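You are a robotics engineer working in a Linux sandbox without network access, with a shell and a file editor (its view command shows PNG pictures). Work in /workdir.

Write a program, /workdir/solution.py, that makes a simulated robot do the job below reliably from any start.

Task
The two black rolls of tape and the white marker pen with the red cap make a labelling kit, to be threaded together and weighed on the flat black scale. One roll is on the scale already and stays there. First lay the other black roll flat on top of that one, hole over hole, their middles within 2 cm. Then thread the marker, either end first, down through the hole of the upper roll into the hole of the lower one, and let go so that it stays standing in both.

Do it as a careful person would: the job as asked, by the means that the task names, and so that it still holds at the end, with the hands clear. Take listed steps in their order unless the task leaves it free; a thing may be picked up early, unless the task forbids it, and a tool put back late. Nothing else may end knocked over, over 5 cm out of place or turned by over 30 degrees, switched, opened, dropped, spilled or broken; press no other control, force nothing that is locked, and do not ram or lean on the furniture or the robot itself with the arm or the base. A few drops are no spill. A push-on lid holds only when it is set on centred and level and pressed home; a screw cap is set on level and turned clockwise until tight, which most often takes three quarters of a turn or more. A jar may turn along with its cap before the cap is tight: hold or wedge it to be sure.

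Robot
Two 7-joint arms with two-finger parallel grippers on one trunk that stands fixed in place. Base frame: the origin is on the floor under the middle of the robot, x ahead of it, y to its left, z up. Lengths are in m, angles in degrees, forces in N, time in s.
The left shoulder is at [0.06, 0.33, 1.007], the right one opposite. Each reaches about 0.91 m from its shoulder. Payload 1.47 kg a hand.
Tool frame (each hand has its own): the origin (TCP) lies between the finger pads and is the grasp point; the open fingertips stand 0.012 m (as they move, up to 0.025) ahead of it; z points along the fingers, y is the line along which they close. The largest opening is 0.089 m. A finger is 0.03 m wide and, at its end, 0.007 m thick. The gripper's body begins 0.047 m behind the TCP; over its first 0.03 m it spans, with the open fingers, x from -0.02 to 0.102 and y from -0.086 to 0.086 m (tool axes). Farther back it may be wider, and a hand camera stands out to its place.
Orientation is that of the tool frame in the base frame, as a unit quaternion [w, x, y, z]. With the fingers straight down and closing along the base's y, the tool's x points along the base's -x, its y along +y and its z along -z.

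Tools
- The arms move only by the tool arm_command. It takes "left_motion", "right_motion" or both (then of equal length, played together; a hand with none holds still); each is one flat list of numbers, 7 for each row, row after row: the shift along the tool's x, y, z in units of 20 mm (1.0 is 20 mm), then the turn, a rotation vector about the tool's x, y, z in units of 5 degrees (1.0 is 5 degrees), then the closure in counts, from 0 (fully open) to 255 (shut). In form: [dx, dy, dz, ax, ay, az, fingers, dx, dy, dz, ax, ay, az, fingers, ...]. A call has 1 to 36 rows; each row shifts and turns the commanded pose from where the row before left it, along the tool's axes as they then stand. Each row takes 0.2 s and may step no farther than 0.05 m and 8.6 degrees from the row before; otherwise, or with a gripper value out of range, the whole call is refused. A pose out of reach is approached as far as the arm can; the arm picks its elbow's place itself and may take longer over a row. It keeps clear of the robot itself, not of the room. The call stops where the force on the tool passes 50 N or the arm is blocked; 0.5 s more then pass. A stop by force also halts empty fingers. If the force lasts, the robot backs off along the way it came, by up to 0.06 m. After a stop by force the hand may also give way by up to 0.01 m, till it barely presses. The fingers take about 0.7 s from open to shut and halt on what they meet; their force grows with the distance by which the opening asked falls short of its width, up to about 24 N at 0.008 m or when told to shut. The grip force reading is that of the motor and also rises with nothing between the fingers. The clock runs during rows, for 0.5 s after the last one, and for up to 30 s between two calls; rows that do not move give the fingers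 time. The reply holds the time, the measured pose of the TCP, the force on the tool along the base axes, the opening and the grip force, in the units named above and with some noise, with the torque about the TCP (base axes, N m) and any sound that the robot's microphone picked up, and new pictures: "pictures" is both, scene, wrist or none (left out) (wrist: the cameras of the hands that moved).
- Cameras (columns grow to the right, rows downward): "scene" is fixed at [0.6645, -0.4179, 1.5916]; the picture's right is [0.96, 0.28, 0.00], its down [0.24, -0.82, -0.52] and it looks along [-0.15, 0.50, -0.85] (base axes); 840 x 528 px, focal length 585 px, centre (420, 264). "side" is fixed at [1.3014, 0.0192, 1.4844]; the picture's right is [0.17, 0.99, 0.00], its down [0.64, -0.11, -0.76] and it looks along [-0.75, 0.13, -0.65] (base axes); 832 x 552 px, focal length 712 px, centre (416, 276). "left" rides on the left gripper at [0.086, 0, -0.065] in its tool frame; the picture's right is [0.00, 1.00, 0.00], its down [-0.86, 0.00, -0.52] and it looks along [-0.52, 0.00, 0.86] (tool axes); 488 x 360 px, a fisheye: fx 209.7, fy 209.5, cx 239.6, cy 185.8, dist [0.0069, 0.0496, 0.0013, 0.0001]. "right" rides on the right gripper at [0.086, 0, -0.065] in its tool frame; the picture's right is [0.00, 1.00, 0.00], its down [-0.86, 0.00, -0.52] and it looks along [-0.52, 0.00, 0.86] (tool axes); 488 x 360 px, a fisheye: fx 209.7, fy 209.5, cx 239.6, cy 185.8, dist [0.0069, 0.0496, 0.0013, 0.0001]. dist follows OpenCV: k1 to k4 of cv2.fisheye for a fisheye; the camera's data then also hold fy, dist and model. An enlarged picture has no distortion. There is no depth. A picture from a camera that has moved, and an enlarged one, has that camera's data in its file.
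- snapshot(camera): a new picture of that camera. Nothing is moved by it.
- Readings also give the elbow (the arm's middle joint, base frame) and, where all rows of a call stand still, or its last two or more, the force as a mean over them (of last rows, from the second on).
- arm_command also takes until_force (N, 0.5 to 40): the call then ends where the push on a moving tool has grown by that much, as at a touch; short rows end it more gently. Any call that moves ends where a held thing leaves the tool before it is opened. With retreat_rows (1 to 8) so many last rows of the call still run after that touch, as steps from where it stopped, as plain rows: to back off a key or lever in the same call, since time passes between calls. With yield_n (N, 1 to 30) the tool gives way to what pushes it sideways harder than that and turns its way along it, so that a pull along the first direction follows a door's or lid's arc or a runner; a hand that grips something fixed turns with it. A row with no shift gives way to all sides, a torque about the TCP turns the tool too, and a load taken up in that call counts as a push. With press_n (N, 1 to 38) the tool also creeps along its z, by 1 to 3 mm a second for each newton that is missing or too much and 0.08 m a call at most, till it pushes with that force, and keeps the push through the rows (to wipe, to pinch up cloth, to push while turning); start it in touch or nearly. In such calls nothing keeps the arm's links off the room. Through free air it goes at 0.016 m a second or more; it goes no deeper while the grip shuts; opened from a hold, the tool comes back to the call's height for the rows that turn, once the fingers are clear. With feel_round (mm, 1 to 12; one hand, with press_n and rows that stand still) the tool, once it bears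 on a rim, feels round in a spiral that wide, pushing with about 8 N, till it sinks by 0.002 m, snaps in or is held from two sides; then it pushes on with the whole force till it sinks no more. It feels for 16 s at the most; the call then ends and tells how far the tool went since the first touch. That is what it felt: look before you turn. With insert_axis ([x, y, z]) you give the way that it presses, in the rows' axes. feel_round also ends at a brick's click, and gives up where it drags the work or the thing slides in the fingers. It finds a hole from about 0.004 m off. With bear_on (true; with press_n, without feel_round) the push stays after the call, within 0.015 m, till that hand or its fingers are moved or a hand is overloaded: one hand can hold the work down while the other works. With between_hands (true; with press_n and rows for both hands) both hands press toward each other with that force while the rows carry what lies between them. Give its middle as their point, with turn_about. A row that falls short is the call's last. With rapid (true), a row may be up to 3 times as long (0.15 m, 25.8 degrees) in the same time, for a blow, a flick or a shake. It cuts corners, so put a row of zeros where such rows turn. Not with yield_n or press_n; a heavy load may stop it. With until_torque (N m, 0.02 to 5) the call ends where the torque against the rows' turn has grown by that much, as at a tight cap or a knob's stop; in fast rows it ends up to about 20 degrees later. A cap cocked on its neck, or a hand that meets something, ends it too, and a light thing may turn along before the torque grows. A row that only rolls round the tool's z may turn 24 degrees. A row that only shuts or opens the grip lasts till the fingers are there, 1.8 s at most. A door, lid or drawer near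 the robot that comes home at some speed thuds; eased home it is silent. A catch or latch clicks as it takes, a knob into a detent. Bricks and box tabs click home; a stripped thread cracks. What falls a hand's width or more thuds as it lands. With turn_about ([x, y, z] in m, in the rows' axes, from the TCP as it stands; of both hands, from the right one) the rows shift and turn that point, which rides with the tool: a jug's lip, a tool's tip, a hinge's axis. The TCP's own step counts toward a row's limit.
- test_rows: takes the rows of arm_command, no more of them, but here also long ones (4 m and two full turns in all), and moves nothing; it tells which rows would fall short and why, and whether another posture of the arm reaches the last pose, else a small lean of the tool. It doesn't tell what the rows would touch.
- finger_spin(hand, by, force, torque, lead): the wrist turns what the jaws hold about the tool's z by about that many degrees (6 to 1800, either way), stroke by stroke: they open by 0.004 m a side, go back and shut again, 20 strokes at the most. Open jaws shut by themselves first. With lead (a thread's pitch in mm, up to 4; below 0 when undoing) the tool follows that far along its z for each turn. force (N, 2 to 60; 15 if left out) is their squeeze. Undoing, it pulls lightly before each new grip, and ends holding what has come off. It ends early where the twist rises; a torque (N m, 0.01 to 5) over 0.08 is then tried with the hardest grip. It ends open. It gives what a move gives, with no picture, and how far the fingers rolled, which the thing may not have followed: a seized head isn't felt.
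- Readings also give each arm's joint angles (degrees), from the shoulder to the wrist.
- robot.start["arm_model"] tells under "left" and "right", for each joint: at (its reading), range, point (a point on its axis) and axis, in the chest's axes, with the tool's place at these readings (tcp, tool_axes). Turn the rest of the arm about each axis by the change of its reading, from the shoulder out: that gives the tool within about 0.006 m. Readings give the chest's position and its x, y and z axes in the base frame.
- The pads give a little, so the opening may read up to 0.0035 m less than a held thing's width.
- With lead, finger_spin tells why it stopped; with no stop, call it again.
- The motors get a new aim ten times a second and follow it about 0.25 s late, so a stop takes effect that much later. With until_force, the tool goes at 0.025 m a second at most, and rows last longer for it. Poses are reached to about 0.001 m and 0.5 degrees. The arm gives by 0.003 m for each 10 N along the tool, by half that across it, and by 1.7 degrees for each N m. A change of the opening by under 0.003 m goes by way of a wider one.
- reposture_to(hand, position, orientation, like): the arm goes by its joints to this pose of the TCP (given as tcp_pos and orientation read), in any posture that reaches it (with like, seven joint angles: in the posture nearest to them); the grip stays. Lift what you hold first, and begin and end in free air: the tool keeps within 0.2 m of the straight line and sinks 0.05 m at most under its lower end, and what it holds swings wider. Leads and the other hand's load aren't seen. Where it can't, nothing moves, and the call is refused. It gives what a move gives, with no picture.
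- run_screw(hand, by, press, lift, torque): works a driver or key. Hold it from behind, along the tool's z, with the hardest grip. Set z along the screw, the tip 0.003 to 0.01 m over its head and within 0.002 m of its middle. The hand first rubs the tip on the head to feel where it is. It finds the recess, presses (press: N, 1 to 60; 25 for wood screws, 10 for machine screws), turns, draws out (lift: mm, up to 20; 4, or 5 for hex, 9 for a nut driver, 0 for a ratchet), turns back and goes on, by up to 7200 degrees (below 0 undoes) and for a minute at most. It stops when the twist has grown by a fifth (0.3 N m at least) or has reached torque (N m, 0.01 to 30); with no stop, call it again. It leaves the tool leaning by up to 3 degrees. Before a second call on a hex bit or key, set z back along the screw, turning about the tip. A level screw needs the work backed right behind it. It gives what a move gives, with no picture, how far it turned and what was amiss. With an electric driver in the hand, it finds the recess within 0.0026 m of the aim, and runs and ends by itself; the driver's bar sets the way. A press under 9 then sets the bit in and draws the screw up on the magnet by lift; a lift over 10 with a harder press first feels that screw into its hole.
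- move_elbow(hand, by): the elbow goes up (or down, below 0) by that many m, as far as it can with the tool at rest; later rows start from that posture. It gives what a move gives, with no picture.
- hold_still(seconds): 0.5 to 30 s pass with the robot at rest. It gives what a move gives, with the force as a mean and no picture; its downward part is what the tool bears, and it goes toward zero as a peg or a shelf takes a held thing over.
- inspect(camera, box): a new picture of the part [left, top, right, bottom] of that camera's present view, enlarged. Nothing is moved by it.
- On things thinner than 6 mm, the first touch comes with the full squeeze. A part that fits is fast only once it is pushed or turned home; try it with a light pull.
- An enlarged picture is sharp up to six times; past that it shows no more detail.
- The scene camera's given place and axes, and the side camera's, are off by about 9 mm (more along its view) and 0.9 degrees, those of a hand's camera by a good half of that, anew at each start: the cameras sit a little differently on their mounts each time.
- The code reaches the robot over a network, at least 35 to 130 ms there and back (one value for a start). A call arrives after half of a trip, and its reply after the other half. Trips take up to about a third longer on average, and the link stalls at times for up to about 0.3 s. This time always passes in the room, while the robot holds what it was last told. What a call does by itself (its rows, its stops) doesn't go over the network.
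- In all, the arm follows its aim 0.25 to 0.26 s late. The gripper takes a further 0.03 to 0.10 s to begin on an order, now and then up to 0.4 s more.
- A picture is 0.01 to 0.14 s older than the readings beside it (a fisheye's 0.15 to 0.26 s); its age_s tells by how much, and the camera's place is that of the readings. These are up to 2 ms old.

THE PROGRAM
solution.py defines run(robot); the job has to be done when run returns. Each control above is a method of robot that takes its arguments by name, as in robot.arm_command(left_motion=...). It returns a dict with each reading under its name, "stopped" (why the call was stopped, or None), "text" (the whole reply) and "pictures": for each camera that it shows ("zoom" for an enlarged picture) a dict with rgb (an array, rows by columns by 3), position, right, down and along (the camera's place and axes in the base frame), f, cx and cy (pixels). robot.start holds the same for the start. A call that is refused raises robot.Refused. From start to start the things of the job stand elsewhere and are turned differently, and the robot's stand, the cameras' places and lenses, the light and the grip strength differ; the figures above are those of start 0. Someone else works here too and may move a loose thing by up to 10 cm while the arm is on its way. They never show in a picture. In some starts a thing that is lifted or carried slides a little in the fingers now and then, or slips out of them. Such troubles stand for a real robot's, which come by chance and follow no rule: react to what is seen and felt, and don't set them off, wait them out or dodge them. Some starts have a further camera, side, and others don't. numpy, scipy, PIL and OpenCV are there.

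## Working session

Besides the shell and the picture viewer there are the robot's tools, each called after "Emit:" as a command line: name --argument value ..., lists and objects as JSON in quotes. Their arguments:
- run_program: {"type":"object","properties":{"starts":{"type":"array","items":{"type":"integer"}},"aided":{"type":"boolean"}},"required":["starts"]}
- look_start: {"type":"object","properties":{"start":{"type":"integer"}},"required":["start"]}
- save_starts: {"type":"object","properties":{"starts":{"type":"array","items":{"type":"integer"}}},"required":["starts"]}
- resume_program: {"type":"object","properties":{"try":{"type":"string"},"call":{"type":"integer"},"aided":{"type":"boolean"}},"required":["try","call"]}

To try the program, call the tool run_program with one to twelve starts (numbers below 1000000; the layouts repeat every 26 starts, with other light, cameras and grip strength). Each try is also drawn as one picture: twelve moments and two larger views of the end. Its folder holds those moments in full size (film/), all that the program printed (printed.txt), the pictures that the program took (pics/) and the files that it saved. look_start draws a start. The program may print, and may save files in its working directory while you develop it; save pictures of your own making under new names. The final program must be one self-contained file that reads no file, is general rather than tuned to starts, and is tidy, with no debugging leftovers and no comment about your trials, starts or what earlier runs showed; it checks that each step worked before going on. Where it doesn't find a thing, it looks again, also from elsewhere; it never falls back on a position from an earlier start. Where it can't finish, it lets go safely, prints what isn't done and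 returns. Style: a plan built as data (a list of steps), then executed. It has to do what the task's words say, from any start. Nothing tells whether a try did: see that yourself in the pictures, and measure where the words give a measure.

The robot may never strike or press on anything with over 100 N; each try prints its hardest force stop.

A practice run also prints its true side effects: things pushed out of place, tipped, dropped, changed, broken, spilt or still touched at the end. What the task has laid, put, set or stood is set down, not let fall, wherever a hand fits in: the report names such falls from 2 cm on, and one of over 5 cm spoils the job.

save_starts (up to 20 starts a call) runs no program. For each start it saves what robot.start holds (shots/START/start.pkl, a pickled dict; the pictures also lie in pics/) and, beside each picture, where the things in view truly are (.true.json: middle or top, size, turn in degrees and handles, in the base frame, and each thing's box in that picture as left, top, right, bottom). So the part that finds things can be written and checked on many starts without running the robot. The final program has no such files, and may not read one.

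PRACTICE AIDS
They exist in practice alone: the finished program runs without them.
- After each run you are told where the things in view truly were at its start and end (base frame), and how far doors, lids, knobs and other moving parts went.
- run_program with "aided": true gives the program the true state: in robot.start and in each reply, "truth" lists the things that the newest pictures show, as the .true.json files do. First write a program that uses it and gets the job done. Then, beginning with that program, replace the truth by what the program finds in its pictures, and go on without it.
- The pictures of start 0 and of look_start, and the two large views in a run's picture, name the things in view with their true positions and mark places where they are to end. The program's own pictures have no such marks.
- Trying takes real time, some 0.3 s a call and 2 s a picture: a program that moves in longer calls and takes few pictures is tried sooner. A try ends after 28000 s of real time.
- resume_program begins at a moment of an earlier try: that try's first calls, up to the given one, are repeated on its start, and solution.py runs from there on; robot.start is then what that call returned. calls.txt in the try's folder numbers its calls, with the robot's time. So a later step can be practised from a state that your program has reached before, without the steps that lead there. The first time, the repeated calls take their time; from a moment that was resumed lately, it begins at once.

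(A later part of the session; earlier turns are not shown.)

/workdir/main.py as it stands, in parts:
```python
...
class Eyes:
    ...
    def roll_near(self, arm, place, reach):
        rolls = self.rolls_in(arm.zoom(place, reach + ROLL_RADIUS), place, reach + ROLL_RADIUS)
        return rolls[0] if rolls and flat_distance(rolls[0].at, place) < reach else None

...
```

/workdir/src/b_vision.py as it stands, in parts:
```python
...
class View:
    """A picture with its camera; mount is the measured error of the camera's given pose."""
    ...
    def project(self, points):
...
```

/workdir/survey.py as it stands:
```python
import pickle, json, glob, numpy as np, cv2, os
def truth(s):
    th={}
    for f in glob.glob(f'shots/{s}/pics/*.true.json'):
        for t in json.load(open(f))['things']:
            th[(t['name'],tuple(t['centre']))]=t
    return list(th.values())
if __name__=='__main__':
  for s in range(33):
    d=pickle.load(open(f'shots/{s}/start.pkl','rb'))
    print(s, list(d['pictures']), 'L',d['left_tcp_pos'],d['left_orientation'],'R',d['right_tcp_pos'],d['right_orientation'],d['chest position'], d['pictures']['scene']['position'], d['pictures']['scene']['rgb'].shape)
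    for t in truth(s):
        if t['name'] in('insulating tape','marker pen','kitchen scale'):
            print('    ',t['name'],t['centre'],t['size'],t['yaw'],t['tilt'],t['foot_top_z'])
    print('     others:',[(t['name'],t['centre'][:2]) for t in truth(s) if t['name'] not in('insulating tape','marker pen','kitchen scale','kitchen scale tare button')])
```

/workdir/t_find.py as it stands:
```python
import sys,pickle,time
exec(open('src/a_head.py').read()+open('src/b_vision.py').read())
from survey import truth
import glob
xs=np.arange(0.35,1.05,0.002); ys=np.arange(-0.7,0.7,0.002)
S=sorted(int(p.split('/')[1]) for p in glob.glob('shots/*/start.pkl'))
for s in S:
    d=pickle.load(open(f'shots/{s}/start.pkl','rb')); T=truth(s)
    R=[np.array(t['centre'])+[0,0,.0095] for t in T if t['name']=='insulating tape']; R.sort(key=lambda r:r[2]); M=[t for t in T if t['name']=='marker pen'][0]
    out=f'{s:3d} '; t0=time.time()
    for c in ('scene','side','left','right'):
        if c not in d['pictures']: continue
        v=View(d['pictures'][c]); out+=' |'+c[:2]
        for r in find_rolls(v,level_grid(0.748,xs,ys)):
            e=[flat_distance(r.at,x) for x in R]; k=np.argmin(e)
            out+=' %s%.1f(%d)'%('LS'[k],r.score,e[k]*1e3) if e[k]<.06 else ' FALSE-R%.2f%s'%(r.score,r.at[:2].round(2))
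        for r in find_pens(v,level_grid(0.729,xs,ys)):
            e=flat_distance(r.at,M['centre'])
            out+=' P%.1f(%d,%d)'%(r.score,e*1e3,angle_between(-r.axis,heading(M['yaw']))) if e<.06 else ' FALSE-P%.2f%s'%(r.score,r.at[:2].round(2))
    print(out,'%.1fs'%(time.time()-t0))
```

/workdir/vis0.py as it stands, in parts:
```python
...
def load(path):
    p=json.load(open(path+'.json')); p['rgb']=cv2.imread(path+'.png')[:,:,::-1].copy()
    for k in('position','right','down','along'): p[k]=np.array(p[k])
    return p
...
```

```bash
cd /workdir && cat src/g_job.py src/z_dev.py build.sh ed.py lg.sh
```

```text
# ---------------------------------------------------------------------------- the job

class Job:
    """The steps of the job, and what tells that each one is done."""

    def __init__(self, robot):
        self.robot, self.room = robot, Room()
        self.arms = [Arm(robot, name, self.room) for name in ("right", "left")]
        self.eyes = Eyes(robot, self.room, self.arms)
        self.base_measured = self.roll_measured = False
        self.grasp, self.spoilt = None, []

    # What is known to be done.

    def things_found(self):
        return self.room.pen is not None

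    def base_known(self):
        return self.base_measured

    def rolls_stacked(self):
        roll, base = self.room.roll, self.room.base
        allowed = 0.015 if self.pen_threaded() else 0.004
        return (self.roll_measured and flat_distance(roll.at, base.at) < allowed
                and abs(roll.at[2] - base.at[2] - ROLL_HEIGHT) < 0.004 and angle_between(roll.axis, UP) < 9)

    def pen_threaded(self):
        pen, base = self.room.pen, self.room.base
        foot = pen.at - np.sign(pen.axis[2]) * PEN_HALF * pen.axis
        return abs(pen.axis[2]) > 0.75 and flat_distance(foot, base.at) < 0.02 and foot[2] < base.at[2] - 0.006

    def hands_clear(self):
        return all(arm.parked for arm in self.arms)

    # The steps.

    def find_things(self):
        self.eyes.find_all()

    def measure_base(self):
        room = self.room
        arm = min(self.arms, key=lambda arm: flat_distance(arm.chain.shoulder, room.base.at))
        self.eyes.clear_way(arm)
        try:
            room.base = Thing(self.eyes.calibrate(arm, room.base.at), UP)
        except Lost:
            self.eyes.find_all()
            raise
        lift = room.base.at[2] - ROLL_HEIGHT - SCALE_HEIGHT - room.bench
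        room.bench += lift
        room.roll.at[2] += lift
        room.pen.at[2] += lift
        self.base_measured = True

    def stack_rolls(self):
        self.roll_measured = False
        grasp = self.pick_up("roll", self.choose_roll_grasp)
        if grasp.relay:
            self.set_aside(grasp)
        else:
            self.lay_roll(grasp)

    def thread_pen(self):
        grasp = self.pick_up("pen", self.choose_pen_grasp)
        if grasp.relay:
            self.set_aside(grasp)
        else:
            self.insert_pen(grasp)

    def clear_hands(self):
        self.eyes.clear_way(None)

    # Choosing a grasp.

    def laying_course(self, load, grasp, azimuth, height=0.018):
        """Poses for the held roll: short of the lower one and to see it, above it, and on it."""
        laid = roll_level(load, grasp, self.room.base.at + ROLL_HEIGHT * UP, azimuth)
        return [laid.moved(height * UP - (0.07 + 0.35 * height) * heading(azimuth)),
                laid.moved(0.018 * UP), laid.moved(-0.004 * UP)]

    def threading_course(self, load, grasp, azimuth):
        """Poses for the held marker: above the holes, in them, and with the open hand drawn back."""
        stood = pen_upright(load, grasp, self.room.base.at - ROLL_HEIGHT * UP, azimuth)
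        return [stood.moved((2 * ROLL_HEIGHT + 0.03) * UP), stood.moved(-0.004 * UP),
                stood.moved(0.07 * heading(azimuth))]

    def threading_options(self, arm, load, grasp):
        """Azimuths for threading the marker, and their costs."""
        azimuths = arm.bearing(self.room.base.at) + 180 + np.arange(-100, 101, 20)
        courses = [self.threading_course(load, grasp, azimuth) for azimuth in azimuths]
        risks = [self.room.risk(poses, hand_points(MAX_OPENING), self.room.pen) for poses in list(zip(*courses))[1:]]
        return azimuths, arm.postures(courses, tries=20)[1][:, 0] + np.maximum(*risks)

    def best_grasp(self, thing, grasps, costs, current):
        """The grasp of least cost, counting in the room, the posture and earlier failures."""
        costs = np.array(costs, float)
        costs += [4.0 * sum(map(grasp.resembles, self.spoilt)) + (current not in (None, grasp.arm)) for grasp in grasps]
        for key in {(grasp.arm, grasp.opening) for grasp in grasps}:
            chosen = [index for index, grasp in enumerate(grasps) if (grasp.arm, grasp.opening) == key]
            poses = [grasps[index].on(thing) for index in chosen]
            costs[chosen] += self.room.risk(poses, hand_points(key[1]), thing)
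            costs[chosen] += key[0].postures([[pose.moved(0.11 * UP), pose] for pose in poses], tries=10)[1][:, 0]
        if not np.isfinite(costs.min()):
            raise Setback("no grasp is within reach")
        return grasps[costs.argmin()]

    def choose_roll_grasp(self, current):
        roll, grasps, costs = self.room.roll, [], []
        twists = np.arange(-110, 111, 10)
        for arm, tilt in product(self.arms, (0, 15, 28, 38, 47)):
            if flat_distance(arm.chain.shoulder, roll.at) > 0.76 + tilt / 350:
                continue
            sample = Grasp(arm, 0.0, tilt, 0.075, 0.002)
            load = roll.seen_from(sample.on(roll))
            courses = [self.laying_course(load, sample, arm.bearing(self.room.base.at) + twist) for twist in twists[1::2]]
            laying = arm.postures(courses, tries=8)[1][:, 0]
            for twist, (opening, height, extra) in product(twists, ((0.076, 0.002, 0.0), (0.069, 0.006, 0.7))):
                delivery = np.min(laying + np.abs(twists[1::2] - twist) / 120)
                grasps.append(Grasp(arm, arm.bearing(roll.at) + twist, tilt, opening, height, relay=delivery > RELAY_COST))
                costs.append(min(delivery, RELAY_COST) + extra + abs(tilt - 15) / 50 + abs(twist) / 200
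                             + 10 * abs(grasps[-1].on(roll).axes[2, 1]))
        return self.best_grasp(roll, grasps, costs, current)

    def choose_pen_grasp(self, current):
        pen, grasps, costs = self.room.pen, [], []
        for arm, tilt in product(self.arms, (0, 20, 35, 45, 53)):
            delivery = np.inf
            if tilt > 30:
                sample = Grasp(arm, 0.0, tilt, 0.04, 0.0015, 1.0)
                delivery = self.threading_options(arm, pen.seen_from(sample.on(pen)), sample)[1].min()
            for end, (opening, extra) in product((1.0, -1.0), ((0.042, 0.0), (0.028, 0.5))):
                grasps.append(Grasp(arm, azimuth_of(end * pen.axis), tilt, opening, 0.0015, end, delivery > RELAY_COST))
                costs.append(min(delivery, RELAY_COST) + extra + abs(tilt - 45) / 40)
        return self.best_grasp(pen, grasps, costs, current)

    # Taking a thing.

    def pick_up(self, kind, choose):
        """Measure the thing with the hand that is to take it, take it and lift it a little."""
        room, eyes, arm = self.room, self.eyes, None
        try:
            best = choose(None).arm
        except Setback:
            best = min(self.arms, key=lambda arm: flat_distance(arm.chain.shoulder, getattr(room, kind).at))
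        for _ in self.arms:
            arm = best
            if not arm.calibrated:
                self.calibrate(arm)
            thing = eyes.study(arm, kind)
            grasp = choose(arm)
            best = grasp.arm
            if best is arm:
                break
        else:
            raise Setback(f"the {kind} keeps changing its place")
        pose = grasp.on(thing)
        self.grasp = grasp
        self.spoilt.append(grasp)
        arm.travel(pose.moved(0.11 * UP), pose)
        arm.opening = grasp.opening
        arm.slide(pose.moved(0.032 * UP))
        self.spoilt.pop()
        again = self.second_look(arm, kind, thing)
        if again is None or np.linalg.norm(again.at - thing.at) > 0.008:
            raise Setback(f"the {kind} has been moved")
        setattr(room, kind, again)
        self.spoilt.append(grasp)
        self.close_on(grasp, again, pen_hull(again) if kind == "pen" else roll_points(again))
        self.spoilt.pop()
        arm.slide(arm.goal.moved(0.008 * UP), arm.goal.moved(0.025 * UP), step=0.008)
        return grasp

    def calibrate(self, arm):
        self.eyes.clear_way(arm)
        try:
            self.eyes.calibrate(arm, self.room.roll.at)
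        except Lost:
            self.room.roll = next(self.eyes.search("roll"), self.room.roll)
            raise

    def second_look(self, arm, kind, thing):
        """The thing as seen from just above it, or None if it has gone from there."""
        if kind == "roll":
            return self.eyes.roll_near(arm, thing.at, 0.025)
        view = arm.zoom(thing.at, 0.085)
        pen = fit_pen(view, thing, [0.003, 0.002, 0.002, 0.03, 0.03], arm.hides)
        return self.eyes.resting(pen, view) if pen.score > PEN_PROOF else None

    def close_on(self, grasp, thing, outline):
        arm, pose = grasp.arm, grasp.on(thing)
        arm.line_up(pose.moved(0.028 * UP))
        touched = arm.lower(0.028, step=0.003)
        above = arm.pose.at[2] - pose.at[2]
        if touched and above > 0.004:
            raise Setback("the fingers met something on the way down")
        if touched or above > 0.001:
            arm.follow([arm.goal.moved((0.0015 if touched else -above) * UP)])
        arm.grip(0.0)
        size = 2 * (PEN_RADIUS if grasp.end else ROLL_RADIUS)
        if not size - 0.005 < arm.width < size + 0.005:
            arm.grip(grasp.opening)
            raise Setback("the fingers did not close on it")
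        arm.load_width = arm.width
        arm.carry(thing, outline)

    # Putting a thing down.

    def carry_along(self, arm, courses, costs, wanted):
        """Carry the load to the start of the cheapest course that the arm can follow; gives its index."""
        costs, paths = np.array(costs, float), []
        for index, course in enumerate(courses):
            lifted = arm.goal.moved(max(0.0, course[0].at[2] - arm.goal.at[2]) * UP)
            paths.append([lifted] + course)
            between = [lifted.towards(course[0], part) for part in np.linspace(0, 1, 16)]
            costs[index] += self.room.risk(between, arm.shape, wanted).max() + lifted.gap(course[0])[1] / 150
        order = [index for index in np.argsort(costs) if np.isfinite(costs[index])]
        for index in order[:12]:
            if arm.can_follow(paths[index]):
                arm.slide(*paths[index][:2], step=0.018)
                return index
        arm.rise(0.11)
        for index in order[:4]:
            with suppress(NoWay):
                arm.travel(courses[index][0].moved(0.05 * UP), *courses[index])
                arm.slide(courses[index][0])
                return index
        raise Setback("the load cannot be carried there")

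    def lay_roll(self, grasp):
        room, eyes, arm = self.room, self.eyes, grasp.arm
        eyes.held_roll(arm)
        options = list(product(arm.bearing(room.base.at) + np.arange(-100, 101, 20), (0.018, 0.05, 0.085)))
        courses = [self.laying_course(arm.load, grasp, *option) for option in options]
        costs = arm.postures(courses)[1][:, 0] + [10 * height for _, height in options]
        azimuth = options[self.carry_along(arm, courses, costs, room.roll)][0]
        base = eyes.roll_near(arm, room.base.at, 0.03)
        if base is None or not eyes.is_base(base):
            self.base_measured = False
            raise Setback("the roll on the scale is not where it was")
        room.base = Thing(base.at, UP)
        top = base.at + ROLL_HEIGHT * UP
        for _ in range(4):
            arm.slide(roll_level(arm.load, grasp, top + 0.014 * UP, azimuth), step=0.015)
            eyes.held_roll(arm)
            arm.line_up(roll_level(arm.load, grasp, top + 0.008 * UP, azimuth))
            touched = arm.lower(0.018, step=0.0015)
            roll = eyes.held_roll(arm)
            if touched and flat_distance(roll.at, top) < 0.003 and abs(roll.at[2] - top[2]) < 0.004:
                break
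            arm.slide(arm.goal.moved(0.014 * UP))
        else:
            raise Setback("the roll would not settle on the other one")
        room.roll = roll
        self.let_go(arm)
        arm.rise(0.11)
        self.check_stack(arm)

    def check_stack(self, arm):
        roll = self.eyes.roll_near(arm, self.room.base.at + ROLL_HEIGHT * UP, 0.04)
        self.roll_measured = roll is not None and not self.eyes.is_base(roll)
        if self.roll_measured:
            self.room.roll = roll

    def insert_pen(self, grasp):
        room, eyes, arm = self.room, self.eyes, grasp.arm
        arm.rise(0.13)
        eyes.held_pen(arm)
        azimuths, costs = self.threading_options(arm, arm.load, grasp)
        for azimuth in azimuths[np.argsort(costs)][:min(4, np.isfinite(costs).sum())]:
            course = self.threading_course(arm.load, grasp, azimuth)
            with suppress(NoWay):
                arm.travel(course[0].moved(0.015 * UP), *course)
                if arm.can_follow(course):
                    break
        else:
            raise Setback("the marker cannot be brought over the rolls")
        for _ in range(4):
            floor = self.aim_pen(grasp, azimuth)
            touched = arm.lower(2 * ROLL_HEIGHT + 0.022)
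            pen = arm.load.carried_by(arm.pose)
            if touched and pen.at[2] - PEN_HALF < floor[2] + 0.007:
                break
            arm.slide(pen_upright(arm.load, grasp, floor, azimuth).moved((2 * ROLL_HEIGHT + 0.03) * UP), step=0.01)
        else:
            raise Setback("the marker would not go into the holes")
        self.let_go(arm)
        arm.rest(1.0)
        arm.slide(arm.goal.moved(0.07 * heading(azimuth)), step=0.008)
        self.check_pen(arm, grasp, floor)

    def aim_pen(self, grasp, azimuth):
        """Bring the marker's tip just above the holes; gives the point on the scale below it."""
        room, eyes, arm = self.room, self.eyes, grasp.arm
        for height in (0.028, 0.028, 0.028, 0.028):
            before = arm.load
            eyes.held_pen(arm)
            room.roll = eyes.roll_near(arm, room.roll.at, 0.03) or room.roll
            if not self.rolls_stacked():
                raise Setback("the rolls are no longer hole over hole")
            floor = np.append((room.roll.at[:2] + room.base.at[:2]) / 2, room.base.at[2] - ROLL_HEIGHT)
            if np.linalg.norm(arm.load.at - before.at) < 0.003 and angle_between(arm.load.axis, before.axis) < 4:
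                break
            arm.slide(pen_upright(arm.load, grasp, floor + (2 * ROLL_HEIGHT + height) * UP, azimuth), step=0.01)
        arm.line_up(pen_upright(arm.load, grasp, floor + (2 * ROLL_HEIGHT + 0.012) * UP, azimuth))
        return floor

    def check_pen(self, arm, grasp, floor):
        """See from beside the rolls whether the marker stands in them."""
        view = arm.zoom(floor + PEN_HALF * UP, 0.095)
        hole, pens = floor + ROLL_HEIGHT * UP, []

        def hidden(points):
            return arm.hides(points) | (points[..., 2] < floor[2] + 2 * ROLL_HEIGHT + 0.004)

        for lean in [UP, *unit(UP + 0.38 * circle(UP, 8))]:
            guess = Thing(hole + (PEN_HALF - ROLL_HEIGHT) * lean, -grasp.end * lean)
            pens.append(fit_pen(view, guess, [0.002, 0.005, 0.005, 0.1, 0.1], hidden))
        pen = max(pens, key=lambda pen: pen.score)
        self.room.pen = pen if pen.score > PEN_PROOF else Thing(floor, heading(0))
        arm.rise(0.16)

    def let_go(self, arm):
        """Open slowly, so that what is let go of keeps its place."""
        width = arm.width
        arm.drop_load()
        arm.grip(width + 0.006, min(width + 0.02, MAX_OPENING), MAX_OPENING if width < 0.04 else width + 0.02)

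    def set_aside(self, grasp):
        """Lay the held thing on bare bench, where the arm nearest to the scale reaches it well."""
        room, arm = self.room, grasp.arm
        kind, height, room_needed = ("pen", CAP_RADIUS, 0.1) if grasp.end else ("roll", ROLL_HEIGHT, 0.075)
        taker = min(self.arms, key=lambda arm: flat_distance(arm.chain.shoulder, room.base.at))
        spots = room.grid(0.0)[::10, ::10]
        free = np.minimum(room.seen_free(spots), room.from_things(spots, getattr(room, kind)))
        reach, own = (np.linalg.norm(spots[..., :2] - one.chain.shoulder[:2], axis=-1) for one in (taker, arm))
        costs = (80 * np.maximum(0, room_needed - free) + 25 * np.maximum(0, reach - 0.64)
                 + 15 * np.maximum(0, own - 0.68) + 2 * np.linalg.norm(spots - arm.pose.at, axis=-1)
                 + 99 * (np.linalg.norm(spots - room.base.at, axis=-1) < SCALE_RADIUS + 0.03))
        courses, extras = [], []
        for row, column in peaks(-costs.astype(np.float32), -99, 4, window=3):
            spot = spots[row, column] + height * UP
            for azimuth in arm.bearing(spot) + np.arange(-100, 101, 20):
                axis = grasp.end * heading(azimuth) if grasp.end else UP
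                laid = holding(arm.load, spot, axis, aim(azimuth, grasp.tilt))
                courses.append([laid.moved(0.05 * UP), laid.moved(0.012 * UP), laid.moved(-0.004 * UP)])
                awkward = 2 * abs(np.cross(axis, heading(taker.bearing(spot)))[2])
                extras.append(costs[row, column] + awkward + room.risk([laid], hand_points(0.08), getattr(room, kind))[0])
        index = self.carry_along(arm, courses, arm.postures(courses)[1][:, 0] + extras, getattr(room, kind))
        arm.follow([arm.goal.moved(-0.02 * UP)])
        arm.lower(0.045, step=0.0025)
        setattr(room, kind, arm.load.carried_by(arm.pose))
        self.let_go(arm)
        arm.rise(0.11)

    def recover(self, trouble):
        """After a setback, lay down what is held and lift the empty hands off the bench."""
        for arm in self.arms:
            if isinstance(trouble, Slipped) and arm is self.grasp.arm:
                kind = "pen" if self.grasp.end else "roll"
                place = np.append(trouble.place[:2], self.room.bench + PEN_RADIUS)
                setattr(self.room, kind, Thing(place, heading(0) if self.grasp.end else UP))
                arm.rest(1.5)
            if arm.load is not None:
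                self.set_aside(self.grasp)
            arm.rise(0.11)


@dataclass(frozen=True)
class Step:
    name: str
    act: Callable
    done: Callable
    tries: int


PLAN = [
    Step("find the two rolls and the marker", Job.find_things, Job.things_found, 2),
    Step("measure the roll on the scale", Job.measure_base, Job.base_known, 5),
    Step("lay the loose roll on it, hole over hole", Job.stack_rolls, Job.rolls_stacked, 12),
    Step("thread the marker through both rolls", Job.thread_pen, Job.pen_threaded, 12),
    Step("move the hands clear", Job.clear_hands, Job.hands_clear, 3),
]


def run(robot):
    """Work on the first step of the plan that does not hold, until all of them hold."""
    job, tries = Job(robot), Counter()
    while step := next((step for step in PLAN if not step.done(job)), None):
        if tries[step] == step.tries:
            break
        tries[step] += 1
        print(f"Step: {step.name}")
        action = step.act
        for _ in range(4):
            try:
                action(job)
                break
            except (Setback, robot.Refused) as trouble:
                print(f"  Setback: {trouble}")
                action = partial(Job.recover, trouble=trouble)
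    if step is None:
        print("Done: the marker stands in both rolls on the scale.")
        return
    with suppress(Setback, robot.Refused):
        job.clear_hands()
    print("Not done: " + "; ".join(left.name for left in PLAN[PLAN.index(step):-1]))


# ---- DEV ----
import pickle as _pk, time as _tm, sys as _sys, traceback as _tb
_DEV = {"truth": None, "t": 0, "views": [], "n": 0, "moves": []}
_LOG = []
_print = print
def print(*a):
    line = " ".join(map(str, a)); _LOG.append(line)
    if line.startswith(("  Setback", "Done", "Not done", "real", "   STOPPED", "   pen")): _print(line[:150])
def _fmt(v):
    if isinstance(v, Thing): return "T(%s ax%s s%.2f)" % (np.round(v.at, 4).tolist(), np.round(v.axis, 3).tolist(), v.score)
    if isinstance(v, Pose): return "P(%s az%.0f tilt%.0f)" % (np.round(v.at, 3).tolist(), azimuth_of(np.cross(UP, v.axes[:, 1])), np.degrees(np.arcsin(v.axes[2, 0])))
    if isinstance(v, Grasp): return "G(%s az%.0f t%d o%.3f h%.4f e%d relay=%s)" % (v.arm.name, v.azimuth, v.tilt, v.opening, v.height, v.end, v.relay)
    if isinstance(v, Arm): return v.name
    if isinstance(v, np.ndarray): return str(np.round(v, 4).tolist()) if v.size < 10 else "arr"
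    if isinstance(v, (list, tuple)): return "[" + ",".join(map(_fmt, v[:4])) + "]"
    if isinstance(v, (float, int, str, bool, np.bool_, type(None))): return "%.4f" % v if isinstance(v, float) else str(v)
    return ""
def _trace(owner, name, args=False):
    f = getattr(owner, name) if owner else globals()[name]
    def g(*a, **k):
        try: r = f(*a, **k)
        except Exception as e:
            print("   [%5.1f] %s RAISED %r" % (_DEV["t"], name, e)); raise
        extra = ""
        if a and isinstance(a[0], Arm): extra = " %s q%s w%.4f z%.4f" % (a[0].name, np.degrees(a[0].joints).round().astype(int).tolist(), a[0].width, a[0].pose.at[2])
        print("   [%5.1f] %s(%s) -> %s%s" % (_DEV["t"], name, _fmt(a[1:2]) if args else "", _fmt(r), extra))
        return r
    if owner: setattr(owner, name, g)
    else: globals()[name] = g
for _n in ("travel", "lower", "can_follow"): _trace(Arm, _n, _n == "travel")
for _n in ("roll_near", "study", "held_roll", "held_pen", "calibrate"): _trace(Eyes, _n)
for _n in ("best_grasp", "second_look", "carry_along", "aim_pen"): _trace(Job, _n)
_trace(None, "solve_mount")
_cp = Job.check_pen
def _check_pen(self, *a):
    _cp(self, *a); print("   pen", _fmt(self.room.pen), "lean %.0f" % np.degrees(np.arccos(abs(self.room.pen.axis[2]))))
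Job.check_pen = _check_pen
_add = Room.add
def _add2(self, view, doubt=0.0, wanted=None):
    _add(self, view, doubt, wanted)
    _DEV["views"].append(("add", dict(view.picture), view.pose.at, view.pose.axes, doubt, wanted, self.seeds, self.bench))
Room.add = _add2
_fp = fit_pen
def fit_pen(view, guess, spread, hidden):
    r = _fp(view, guess, spread, hidden)
    _DEV["views"].append(("pen", view.picture, view.pose.at, view.pose.axes, (guess.at, guess.axis), spread, (r.at, r.axis, r.score), _DEV.get("last"), _DEV["t"], _DEV["truth"]))
    return r
_fr = fit_roll
def fit_roll(view, guess):
    r = _fr(view, guess)
    if r and not any(e[1] is view.picture for e in _DEV["views"][-3:]): _DEV["views"].append(("roll", view.picture, view.pose.at, view.pose.axes, (guess.at, guess.axis), None, (r.at, r.axis, r.score), _DEV.get("last"), _DEV["t"], _DEV["truth"]))
    return r
class _Spy:
    def __init__(s, r): s.r = r; s.start = r.start; s.Refused = r.Refused
    def __getattr__(s, n):
        f = getattr(s.r, n)
        def g(**k):
            try: r = f(**k)
            except s.Refused as e:
                if n == "reposture_to": _DEV["moves"].append((k, _DEV.get("last"), False))
                print("   REFUSED", n, e); raise
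            if n == "reposture_to": _DEV["moves"].append((k, _DEV.get("last"), True))
            _DEV["n"] += 1
            if "t" in r: _DEV["t"] = r["t"]; _DEV["last"] = {k: v for k, v in r.items() if k not in ("pictures", "truth", "text")}
            if r.get("stopped") and "changed by as much" not in r["stopped"]: print("   STOPPED call", _DEV["n"], r["stopped"])
            odd = [l[:200] for l in r.get("text", "").split("\n") if any(w in l.lower() for w in ("sound", "leant", "heard", "micro", "thud")) and "truth" not in l]
            if odd: print("   NOTE", n, odd, [k for k in r if not k.startswith(("left", "right"))])
            if n == "test_rows" and "short" in r["text"]: print("   test:", r["text"][:160])
            if r.get("truth") and n == "inspect":
                T = [(t["name"][:3], t["centre"], t["tilt"], t["yaw"]) for t in r["truth"] if t["name"] in ("insulating tape", "marker pen")]
                if T != _DEV["truth"]: print("      truth", T)
                _DEV["truth"] = T
            return r
        return g
_run = run
def run(robot):
    t0 = _tm.time()
    try: _run(_Spy(robot))
    finally:
        _pk.dump(_DEV["views"], open("views.pkl", "wb")); print("real %.0f s, cpu %.0f s, calls %d" % (_tm.time() - t0, _tm.process_time(), _DEV["n"]))
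        _pk.dump((robot.start["arm_model"], _DEV["moves"]), open("moves.pkl", "wb")); open("log.txt", "w").write("\n".join(_LOG) + "\n")
#!/bin/bash
cd /workdir
cat src/[a-g]_*.py > main.py
if [ "$1" = final ]; then cp main.py solution.py; else cat main.py src/z_dev.py > solution.py; fi
python3 -c "import solution" && wc -l main.py
def sub(f,a,b,n=1):
    f='/workdir/src/'+f
    s=open(f).read(); assert s.count(a)==n,(f,a,s.count(a)); open(f,'w').write(s.replace(a,b))
def block(f,start,end,new):
    f='/workdir/src/'+f
    s=open(f).read(); assert s.count(start)==1,(start,s.count(start)); i=s.index(start); j=s.index(end,i+1) if end else len(s)
    open(f,'w').write(s[:i]+new+s[j:])
#!/bin/bash
f=runs/$1/log.txt; [ -f $f ] || f=runs/$1/printed.txt
grep -v "truth\|travel(\|can_follow\|carry_along" $f | uniq -c | sed 's/^ *1 //' | cut -c1-${2:-150}
```

```bash
cd /workdir && grep -h "roll_near() -> None" runs/00[6-9]*/log.txt | wc -l; grep -c "roll_near() -> None" runs/00[6-9]*/log.txt; ./lg.sh $(ls runs | grep '^009' | head -1) 130; timeout 500 python3 t_find.py 2>&1 | tail -40
```

```text
27
runs/008_start10/log.txt:1
runs/008_start2/log.txt:0
runs/008_start3/log.txt:0
runs/008_start7/log.txt:0
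runs/008_start8/log.txt:0
runs/008_start9/log.txt:1
runs/009_start11/log.txt:0
runs/009_start12/log.txt:0
runs/009_start13/log.txt:0
runs/009_start14/log.txt:0
runs/009_start15/log.txt:0
runs/009_start16/log.txt:1
runs/009_start17/log.txt:12
runs/009_start18/log.txt:12
Step: find the two rolls and the marker
Step: measure the roll on the scale
   [ 23.7] solve_mount() -> [[-0.005, 0.004, -0.007, -0.002, 0.0111, 0.0008],[0.6681, -0.1709, 0.7574],0.0002]
   [ 23.7] calibrate() -> [0.6681, -0.1709, 0.7574]
Step: lay the loose roll on it, hole over hole
   [ 23.7] best_grasp() -> G(right az52 t47 o0.076 h0.0020 e0 relay=False)
   [ 36.8] study() -> T([0.6863, 0.0544, 0.7417] ax[0.0, 0.0, 1.0] s1.00)
   [ 36.8] best_grasp() -> G(right az22 t15 o0.076 h0.0020 e0 relay=False)
   [ 47.9] roll_near() -> T([0.686, 0.0544, 0.7398] ax[0.0, 0.0, 1.0] s1.00)
   [ 47.9] second_look() -> T([0.686, 0.0544, 0.7398] ax[0.0, 0.0, 1.0] s1.00)
   [ 53.5] lower() -> False right q[48, 62, -25, 68, 28, 41, -2] w0.0761 z0.7458
   [ 58.0] held_roll() -> T([0.6856, 0.0534, 0.7638] ax[0.0, 0.002, 1.0] s1.00)
   STOPPED call 33 stopped in row 13 (right hand): the held thing left the tool; the commanded pose is now the measured one
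  Setback: it slipped out of the fingers
Step: lay the loose roll on it, hole over hole
   [ 65.7] best_grasp() -> G(left az-85 t47 o0.076 h0.0020 e0 relay=False)
   [ 97.2] solve_mount() -> [[0.0035, 0.0029, -0.0015, -0.0078, 0.0024, 0.0039],[0.6576, -0.0019, 0.7368],0.0000]
   [ 97.2] calibrate() -> [0.6576, -0.0019, 0.7368]
   [107.8] study() -> T([0.6579, -0.0016, 0.7404] ax[0.0, 0.0, 1.0] s1.00)
   [107.8] best_grasp() -> G(left az-29 t28 o0.076 h0.0020 e0 relay=False)
   [121.6] roll_near() -> T([0.6577, -0.0015, 0.7366] ax[0.0, 0.0, 1.0] s1.00)
   [121.6] second_look() -> T([0.6577, -0.0015, 0.7366] ax[0.0, 0.0, 1.0] s1.00)
   [127.3] lower() -> False left q[5, 51, 24, 96, -60, 15, 43] w0.0761 z0.7439
   [131.7] held_roll() -> T([0.6574, -0.0023, 0.7608] ax[-0.001, 0.004, 1.0] s1.00)
   [137.1] roll_near() -> T([0.6676, -0.1705, 0.755] ax[0.0, 0.0, 1.0] s1.00)
   [140.3] held_roll() -> T([0.6672, -0.1712, 0.7861] ax[0.002, 0.001, 1.0] s1.00)
   [145.7] lower() -> True left q[19, 66, 34, 64, -50, 33, 24] w0.0616 z0.7825
   [146.8] held_roll() -> T([0.6674, -0.1704, 0.774] ax[0.002, 0.001, 1.0] s1.00)
   [152.6] roll_near() -> T([0.6674, -0.1707, 0.774] ax[0.0, 0.0, 1.0] s1.00)
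Step: thread the marker through both rolls
   [152.6] best_grasp() -> G(left az-120 t35 o0.042 h0.0015 e1 relay=False)
   [162.4] study() -> T([0.6249, 0.2219, 0.7292] ax[-0.516, -0.856, 0.0] s45.92)
   [162.4] best_grasp() -> G(left az59 t45 o0.042 h0.0015 e-1 relay=False)
   [173.8] second_look() -> T([0.6242, 0.2222, 0.7292] ax[-0.508, -0.861, 0.0] s46.53)
   [179.5] lower() -> False left q[-8, 50, 42, 104, -86, 75, 139] w0.0419 z0.7494
   STOPPED call 108 stopped in row 7 (left hand): the held thing left the tool; the commanded pose is now the measured one
  Setback: it slipped out of the fingers
Step: thread the marker through both rolls
   [186.6] best_grasp() -> G(left az0 t45 o0.042 h0.0015 e1 relay=False)
   [195.7] study() -> T([0.6234, 0.219, 0.7292] ax[-0.537, -0.844, 0.0] s46.73)
   [195.7] best_grasp() -> G(left az58 t45 o0.042 h0.0015 e-1 relay=False)
   [205.6] second_look() -> T([0.6227, 0.2195, 0.7292] ax[-0.53, -0.848, 0.0] s46.99)
   [211.0] lower() -> False left q[-5, 47, 38, 105, -84, 72, 139] w0.0425 z0.7499
   [217.0] held_pen() -> T([0.6221, 0.2208, 0.8565] ax[-0.531, -0.848, 0.001] s30.59)
   [224.3] held_pen() -> T([0.6668, -0.1694, 0.8852] ax[-0.003, 0.001, 1.0] s36.80)
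   [224.3] roll_near() -> T([0.6671, -0.1719, 0.7747] ax[0.0, 0.0, 1.0] s1.00)
   [229.2] aim_pen() -> [0.6673, -0.1712, 0.736]
   [235.3] lower() -> True left q[5, 64, 44, 74, 0, 24, 119] w0.0169 z0.8225
   pen T([0.6686, -0.1715, 0.804] ax[-0.008, 0.043, 0.999] s22.63) lean 3
Step: move the hands clear
Done: the marker stands in both rolls on the scale.
real 478 s, cpu 72 s, calls 149
  0  |sc S0.8(9) L0.8(29) P2.1(17,3) |si S1.0(16) L1.0(0) P2.1(4,2) |le P1.6(13,3) |ri S0.3(15) 1.4s
  1  |sc S0.9(14) L0.8(11) P2.1(7,0) |si S1.0(9) L1.0(6) P2.1(2,2) |le L0.6(14) S0.4(2) P1.9(9,0) |ri S0.5(2) 1.3s
  2  |sc S1.0(19) L0.8(18) P2.1(19,1) |si L1.0(5) S0.9(16) P2.1(14,1) |le L0.3(20) |ri S0.3(2) P1.7(4,1) 1.2s
  3  |sc S1.0(14) L0.8(7) P2.1(13,1) |si S1.1(0) L1.0(20) P1.9(13,3) |le |ri S0.4(16) P2.0(12,0) 1.3s
  4  |sc S1.1(7) L1.0(20) P2.0(13,2) |si L1.1(5) S1.0(11) P2.1(7,0) |le |ri S0.4(12) P1.9(2,0) 1.4s
  5  |sc L1.1(9) S0.9(8) P2.1(2,2) |si S1.0(23) L0.8(13) P2.1(15,0) |le L0.5(6) P1.8(6,1) |ri L0.5(19) S0.3(6) P2.0(8,0) 1.2s
  6  |sc S1.0(24) L0.8(16) P2.0(16,1) |si L1.0(11) S1.0(33) P2.0(15,3) |le P1.8(25,1) |ri 1.3s
  7  |sc L0.9(17) S0.9(44) P1.9(25,2) |si S1.0(20) L0.9(8) P2.1(12,0) |le |ri P1.7(4,0) 1.2s
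  8  |sc L0.9(35) S0.9(16) P1.9(28,1) |si S1.1(2) L0.9(13) P2.0(11,4) |le P1.9(7,0) |ri S0.4(12) P1.7(10,0) 1.2s
  9  |sc L0.9(20) S0.9(9) P2.1(18,2) |si L0.7(4) S0.6(16) P2.1(6,0) |le L0.5(5) P2.1(1,0) |ri L0.6(6) S0.5(10) P2.1(9,0) 1.2s
 10  |sc S0.9(14) L0.8(14) P2.1(17,2) |si S1.0(11) L0.8(15) P2.1(15,3) |le L0.3(12) P2.0(10,1) |ri S0.4(8) L0.3(36) P2.0(14,0) 1.2s
 11  |sc S1.0(20) L0.9(12) P2.1(20,1) |si L0.8(8) S0.8(11) P2.1(6,0) |le P2.0(12,0) |ri S0.6(0) P1.8(20,1) 1.4s
 12  |sc L0.9(1) S0.9(12) P2.1(3,2) |si S1.0(12) L0.9(2) P2.1(0,0) |le L0.6(10) S0.3(14) P2.1(7,0) |ri S0.4(11) L0.4(12) P2.1(5,0) 1.4s
 13  |sc S0.9(17) L0.8(7) P2.1(14,0) |si L0.9(4) S0.8(11) P2.1(5,2) |le S0.4(8) L0.4(7) P1.7(1,0) |ri S0.5(8) L0.4(9) P2.1(1,1) 1.2s
 14  |sc L0.9(25) S0.9(8) P2.0(15,2) |si L1.0(5) S1.0(15) P2.0(8,1) |le L0.4(1) P1.8(6,0) |ri S0.3(4) P1.8(5,0) 1.3s
 15  |sc S1.1(14) L0.9(9) P2.0(9,3) |si S0.9(2) L0.8(11) P2.1(3,2) |le L0.4(10) S0.3(1) P1.9(4,0) |ri S0.5(12) P2.0(13,1) 1.3s
 16  |sc S1.1(24) L0.8(15) P2.1(20,2) |si L1.1(7) S0.7(10) P2.1(6,2) |le L0.6(11) S0.4(4) P2.1(9,2) |ri S0.7(5) L0.4(39) P2.0(13,1) 1.3s
 17  |sc S1.1(39) L1.0(14) P1.6(26,1) |si S1.2(5) FALSE-R0.64[ 0.88 -0.43] P2.1(15,0) |le P2.0(1,1) |ri S0.5(4) L0.5(24) P2.1(6,1) 1.4s
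 18  |sc S1.1(26) L0.8(14) P2.1(17,2) |si S0.9(10) L0.8(17) P2.1(13,0) |le P1.9(14,0) |ri P1.7(10,2) 1.2s
 19  |sc L1.0(18) S1.0(23) P2.1(21,2) |si S1.2(21) L1.1(7) P2.1(6,0) |le |ri S0.4(5) L0.3(21) P2.1(7,0) 1.4s
 20  |sc S1.0(28) L1.0(12) P2.0(18,3) |si L0.9(12) S0.9(14) P2.1(2,0) |le L0.4(6) P1.9(1,1) |ri S0.5(10) L0.3(32) P2.0(15,3) 1.2s
 21  |sc L1.0(19) S0.9(24) P2.1(16,1) |si S1.1(4) L1.0(11) P2.1(8,1) |le L0.5(10) P2.0(5,0) |ri L0.6(19) S0.5(2) P1.9(10,0) 1.2s
 22  |sc S0.8(4) L0.7(18) P2.1(6,2) |si S1.1(2) L0.6(15) P2.1(12,2) |le L0.6(14) S0.3(10) P2.0(4,2) |ri L0.5(6) S0.5(12) P2.1(2,1) 1.3s
 23  |sc L1.2(9) S1.1(12) P2.0(12,3) |si L1.1(14) S1.1(20) FALSE-R0.49[ 0.87 -0.48] P1.9(12,3) |le L0.3(14) P1.7(12,0) |ri L0.4(12) P2.1(0,2) 1.5s
 24  |sc S1.1(6) L1.0(10) P2.0(6,2) |si S0.9(6) L0.9(11) P2.0(7,1) |le S0.6(4) L0.6(8) P2.1(5,0) |ri S0.4(6) P1.8(6,1) 1.3s
 25  |sc S1.0(20) L0.9(39) P2.0(29,1) |si L0.8(10) S0.7(15) P2.0(15,2) |le L0.6(7) P1.8(12,1) |ri L0.7(11) S0.5(13) P1.9(20,2) 1.3s
 26  |sc S0.9(9) L0.8(36) P2.0(20,3) |si S1.1(18) L0.9(6) P2.1(7,2) |le L0.3(12) P1.8(9,0) |ri S0.4(15) 1.3s
 27  |sc S0.9(19) L0.8(18) P1.9(18,0) |si S1.1(8) L1.1(16) P2.0(10,4) |le P1.8(3,1) |ri P1.6(19,1) 1.5s
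 28  |sc S1.1(12) L1.0(15) P2.1(2,0) |si S0.9(14) L0.8(29) P2.1(22,1) |le P2.0(10,1) |ri S0.3(6) P2.1(7,0) 1.4s
 29  |sc S1.0(9) L0.7(8) P2.1(10,0) |si S1.0(7) L0.8(4) P2.0(7,1) |le L0.3(23) P1.9(11,0) |ri P2.1(11,1) 1.2s
 30  |sc S0.8(5) L0.7(12) P2.1(3,1) |si S1.2(13) L1.1(26) P2.1(28,1) |le P1.5(30,5) |ri P1.8(8,1) 1.2s
 31  |sc S1.1(21) L0.9(4) P2.0(14,0) |si L1.0(0) S0.9(16) P2.1(6,2) |le L0.4(18) P1.8(10,2) |ri S0.3(2) P1.8(7,0) 1.1s
 32  |sc S1.0(38) L0.7(20) P2.1(19,2) |si S1.0(6) L0.8(2) P1.9(1,2) |le P1.9(15,3) |ri P1.9(3,1) 1.5s
```

```bash
cd /workdir && cat t_find.py && python3 - <<'E'
import pickle, numpy as np, cv2
exec(open('src/a_head.py').read()+open('src/b_vision.py').read())
ims=[]
for s,p in ((17,[0.88,-0.43,0.748]),(23,[0.87,-0.48,0.748])):
    st=pickle.load(open(f'shots/{s}/start.pkl','rb'))
    v=View(st['pictures']['side'])
    u,w=v.project(np.array(p)).astype(int)
    im=np.pad(v.rgb,((60,60),(60,60),(0,0)))[w:w+120,u:u+120].astype(np.uint8)
    ims.append(cv2.resize(im,None,fx=3,fy=3,interpolation=cv2.INTER_CUBIC))
cv2.imwrite('tmp/m.png',np.hstack(ims)[...,::-1])
E
```

```text
import sys,pickle,time
exec(open('src/a_head.py').read()+open('src/b_vision.py').read())
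from survey import truth
import glob
xs=np.arange(0.35,1.05,0.002); ys=np.arange(-0.7,0.7,0.002)
S=sorted(int(p.split('/')[1]) for p in glob.glob('shots/*/start.pkl'))
for s in S:
    d=pickle.load(open(f'shots/{s}/start.pkl','rb')); T=truth(s)
    R=[np.array(t['centre'])+[0,0,.0095] for t in T if t['name']=='insulating tape']; R.sort(key=lambda r:r[2]); M=[t for t in T if t['name']=='marker pen'][0]
    out=f'{s:3d} '; t0=time.time()
    for c in ('scene','side','left','right'):
        if c not in d['pictures']: continue
        v=View(d['pictures'][c]); out+=' |'+c[:2]
        for r in find_rolls(v,level_grid(0.748,xs,ys)):
            e=[flat_distance(r.at,x) for x in R]; k=np.argmin(e)
            out+=' %s%.1f(%d)'%('LS'[k],r.score,e[k]*1e3) if e[k]<.06 else ' FALSE-R%.2f%s'%(r.score,r.at[:2].round(2))
        for r in find_pens(v,level_grid(0.729,xs,ys)):
            e=flat_distance(r.at,M['centre'])
            out+=' P%.1f(%d,%d)'%(r.score,e*1e3,angle_between(-r.axis,heading(M['yaw']))) if e<.06 else ' FALSE-P%.2f%s'%(r.score,r.at[:2].round(2))
    print(out,'%.1fs'%(time.time()-t0))
```

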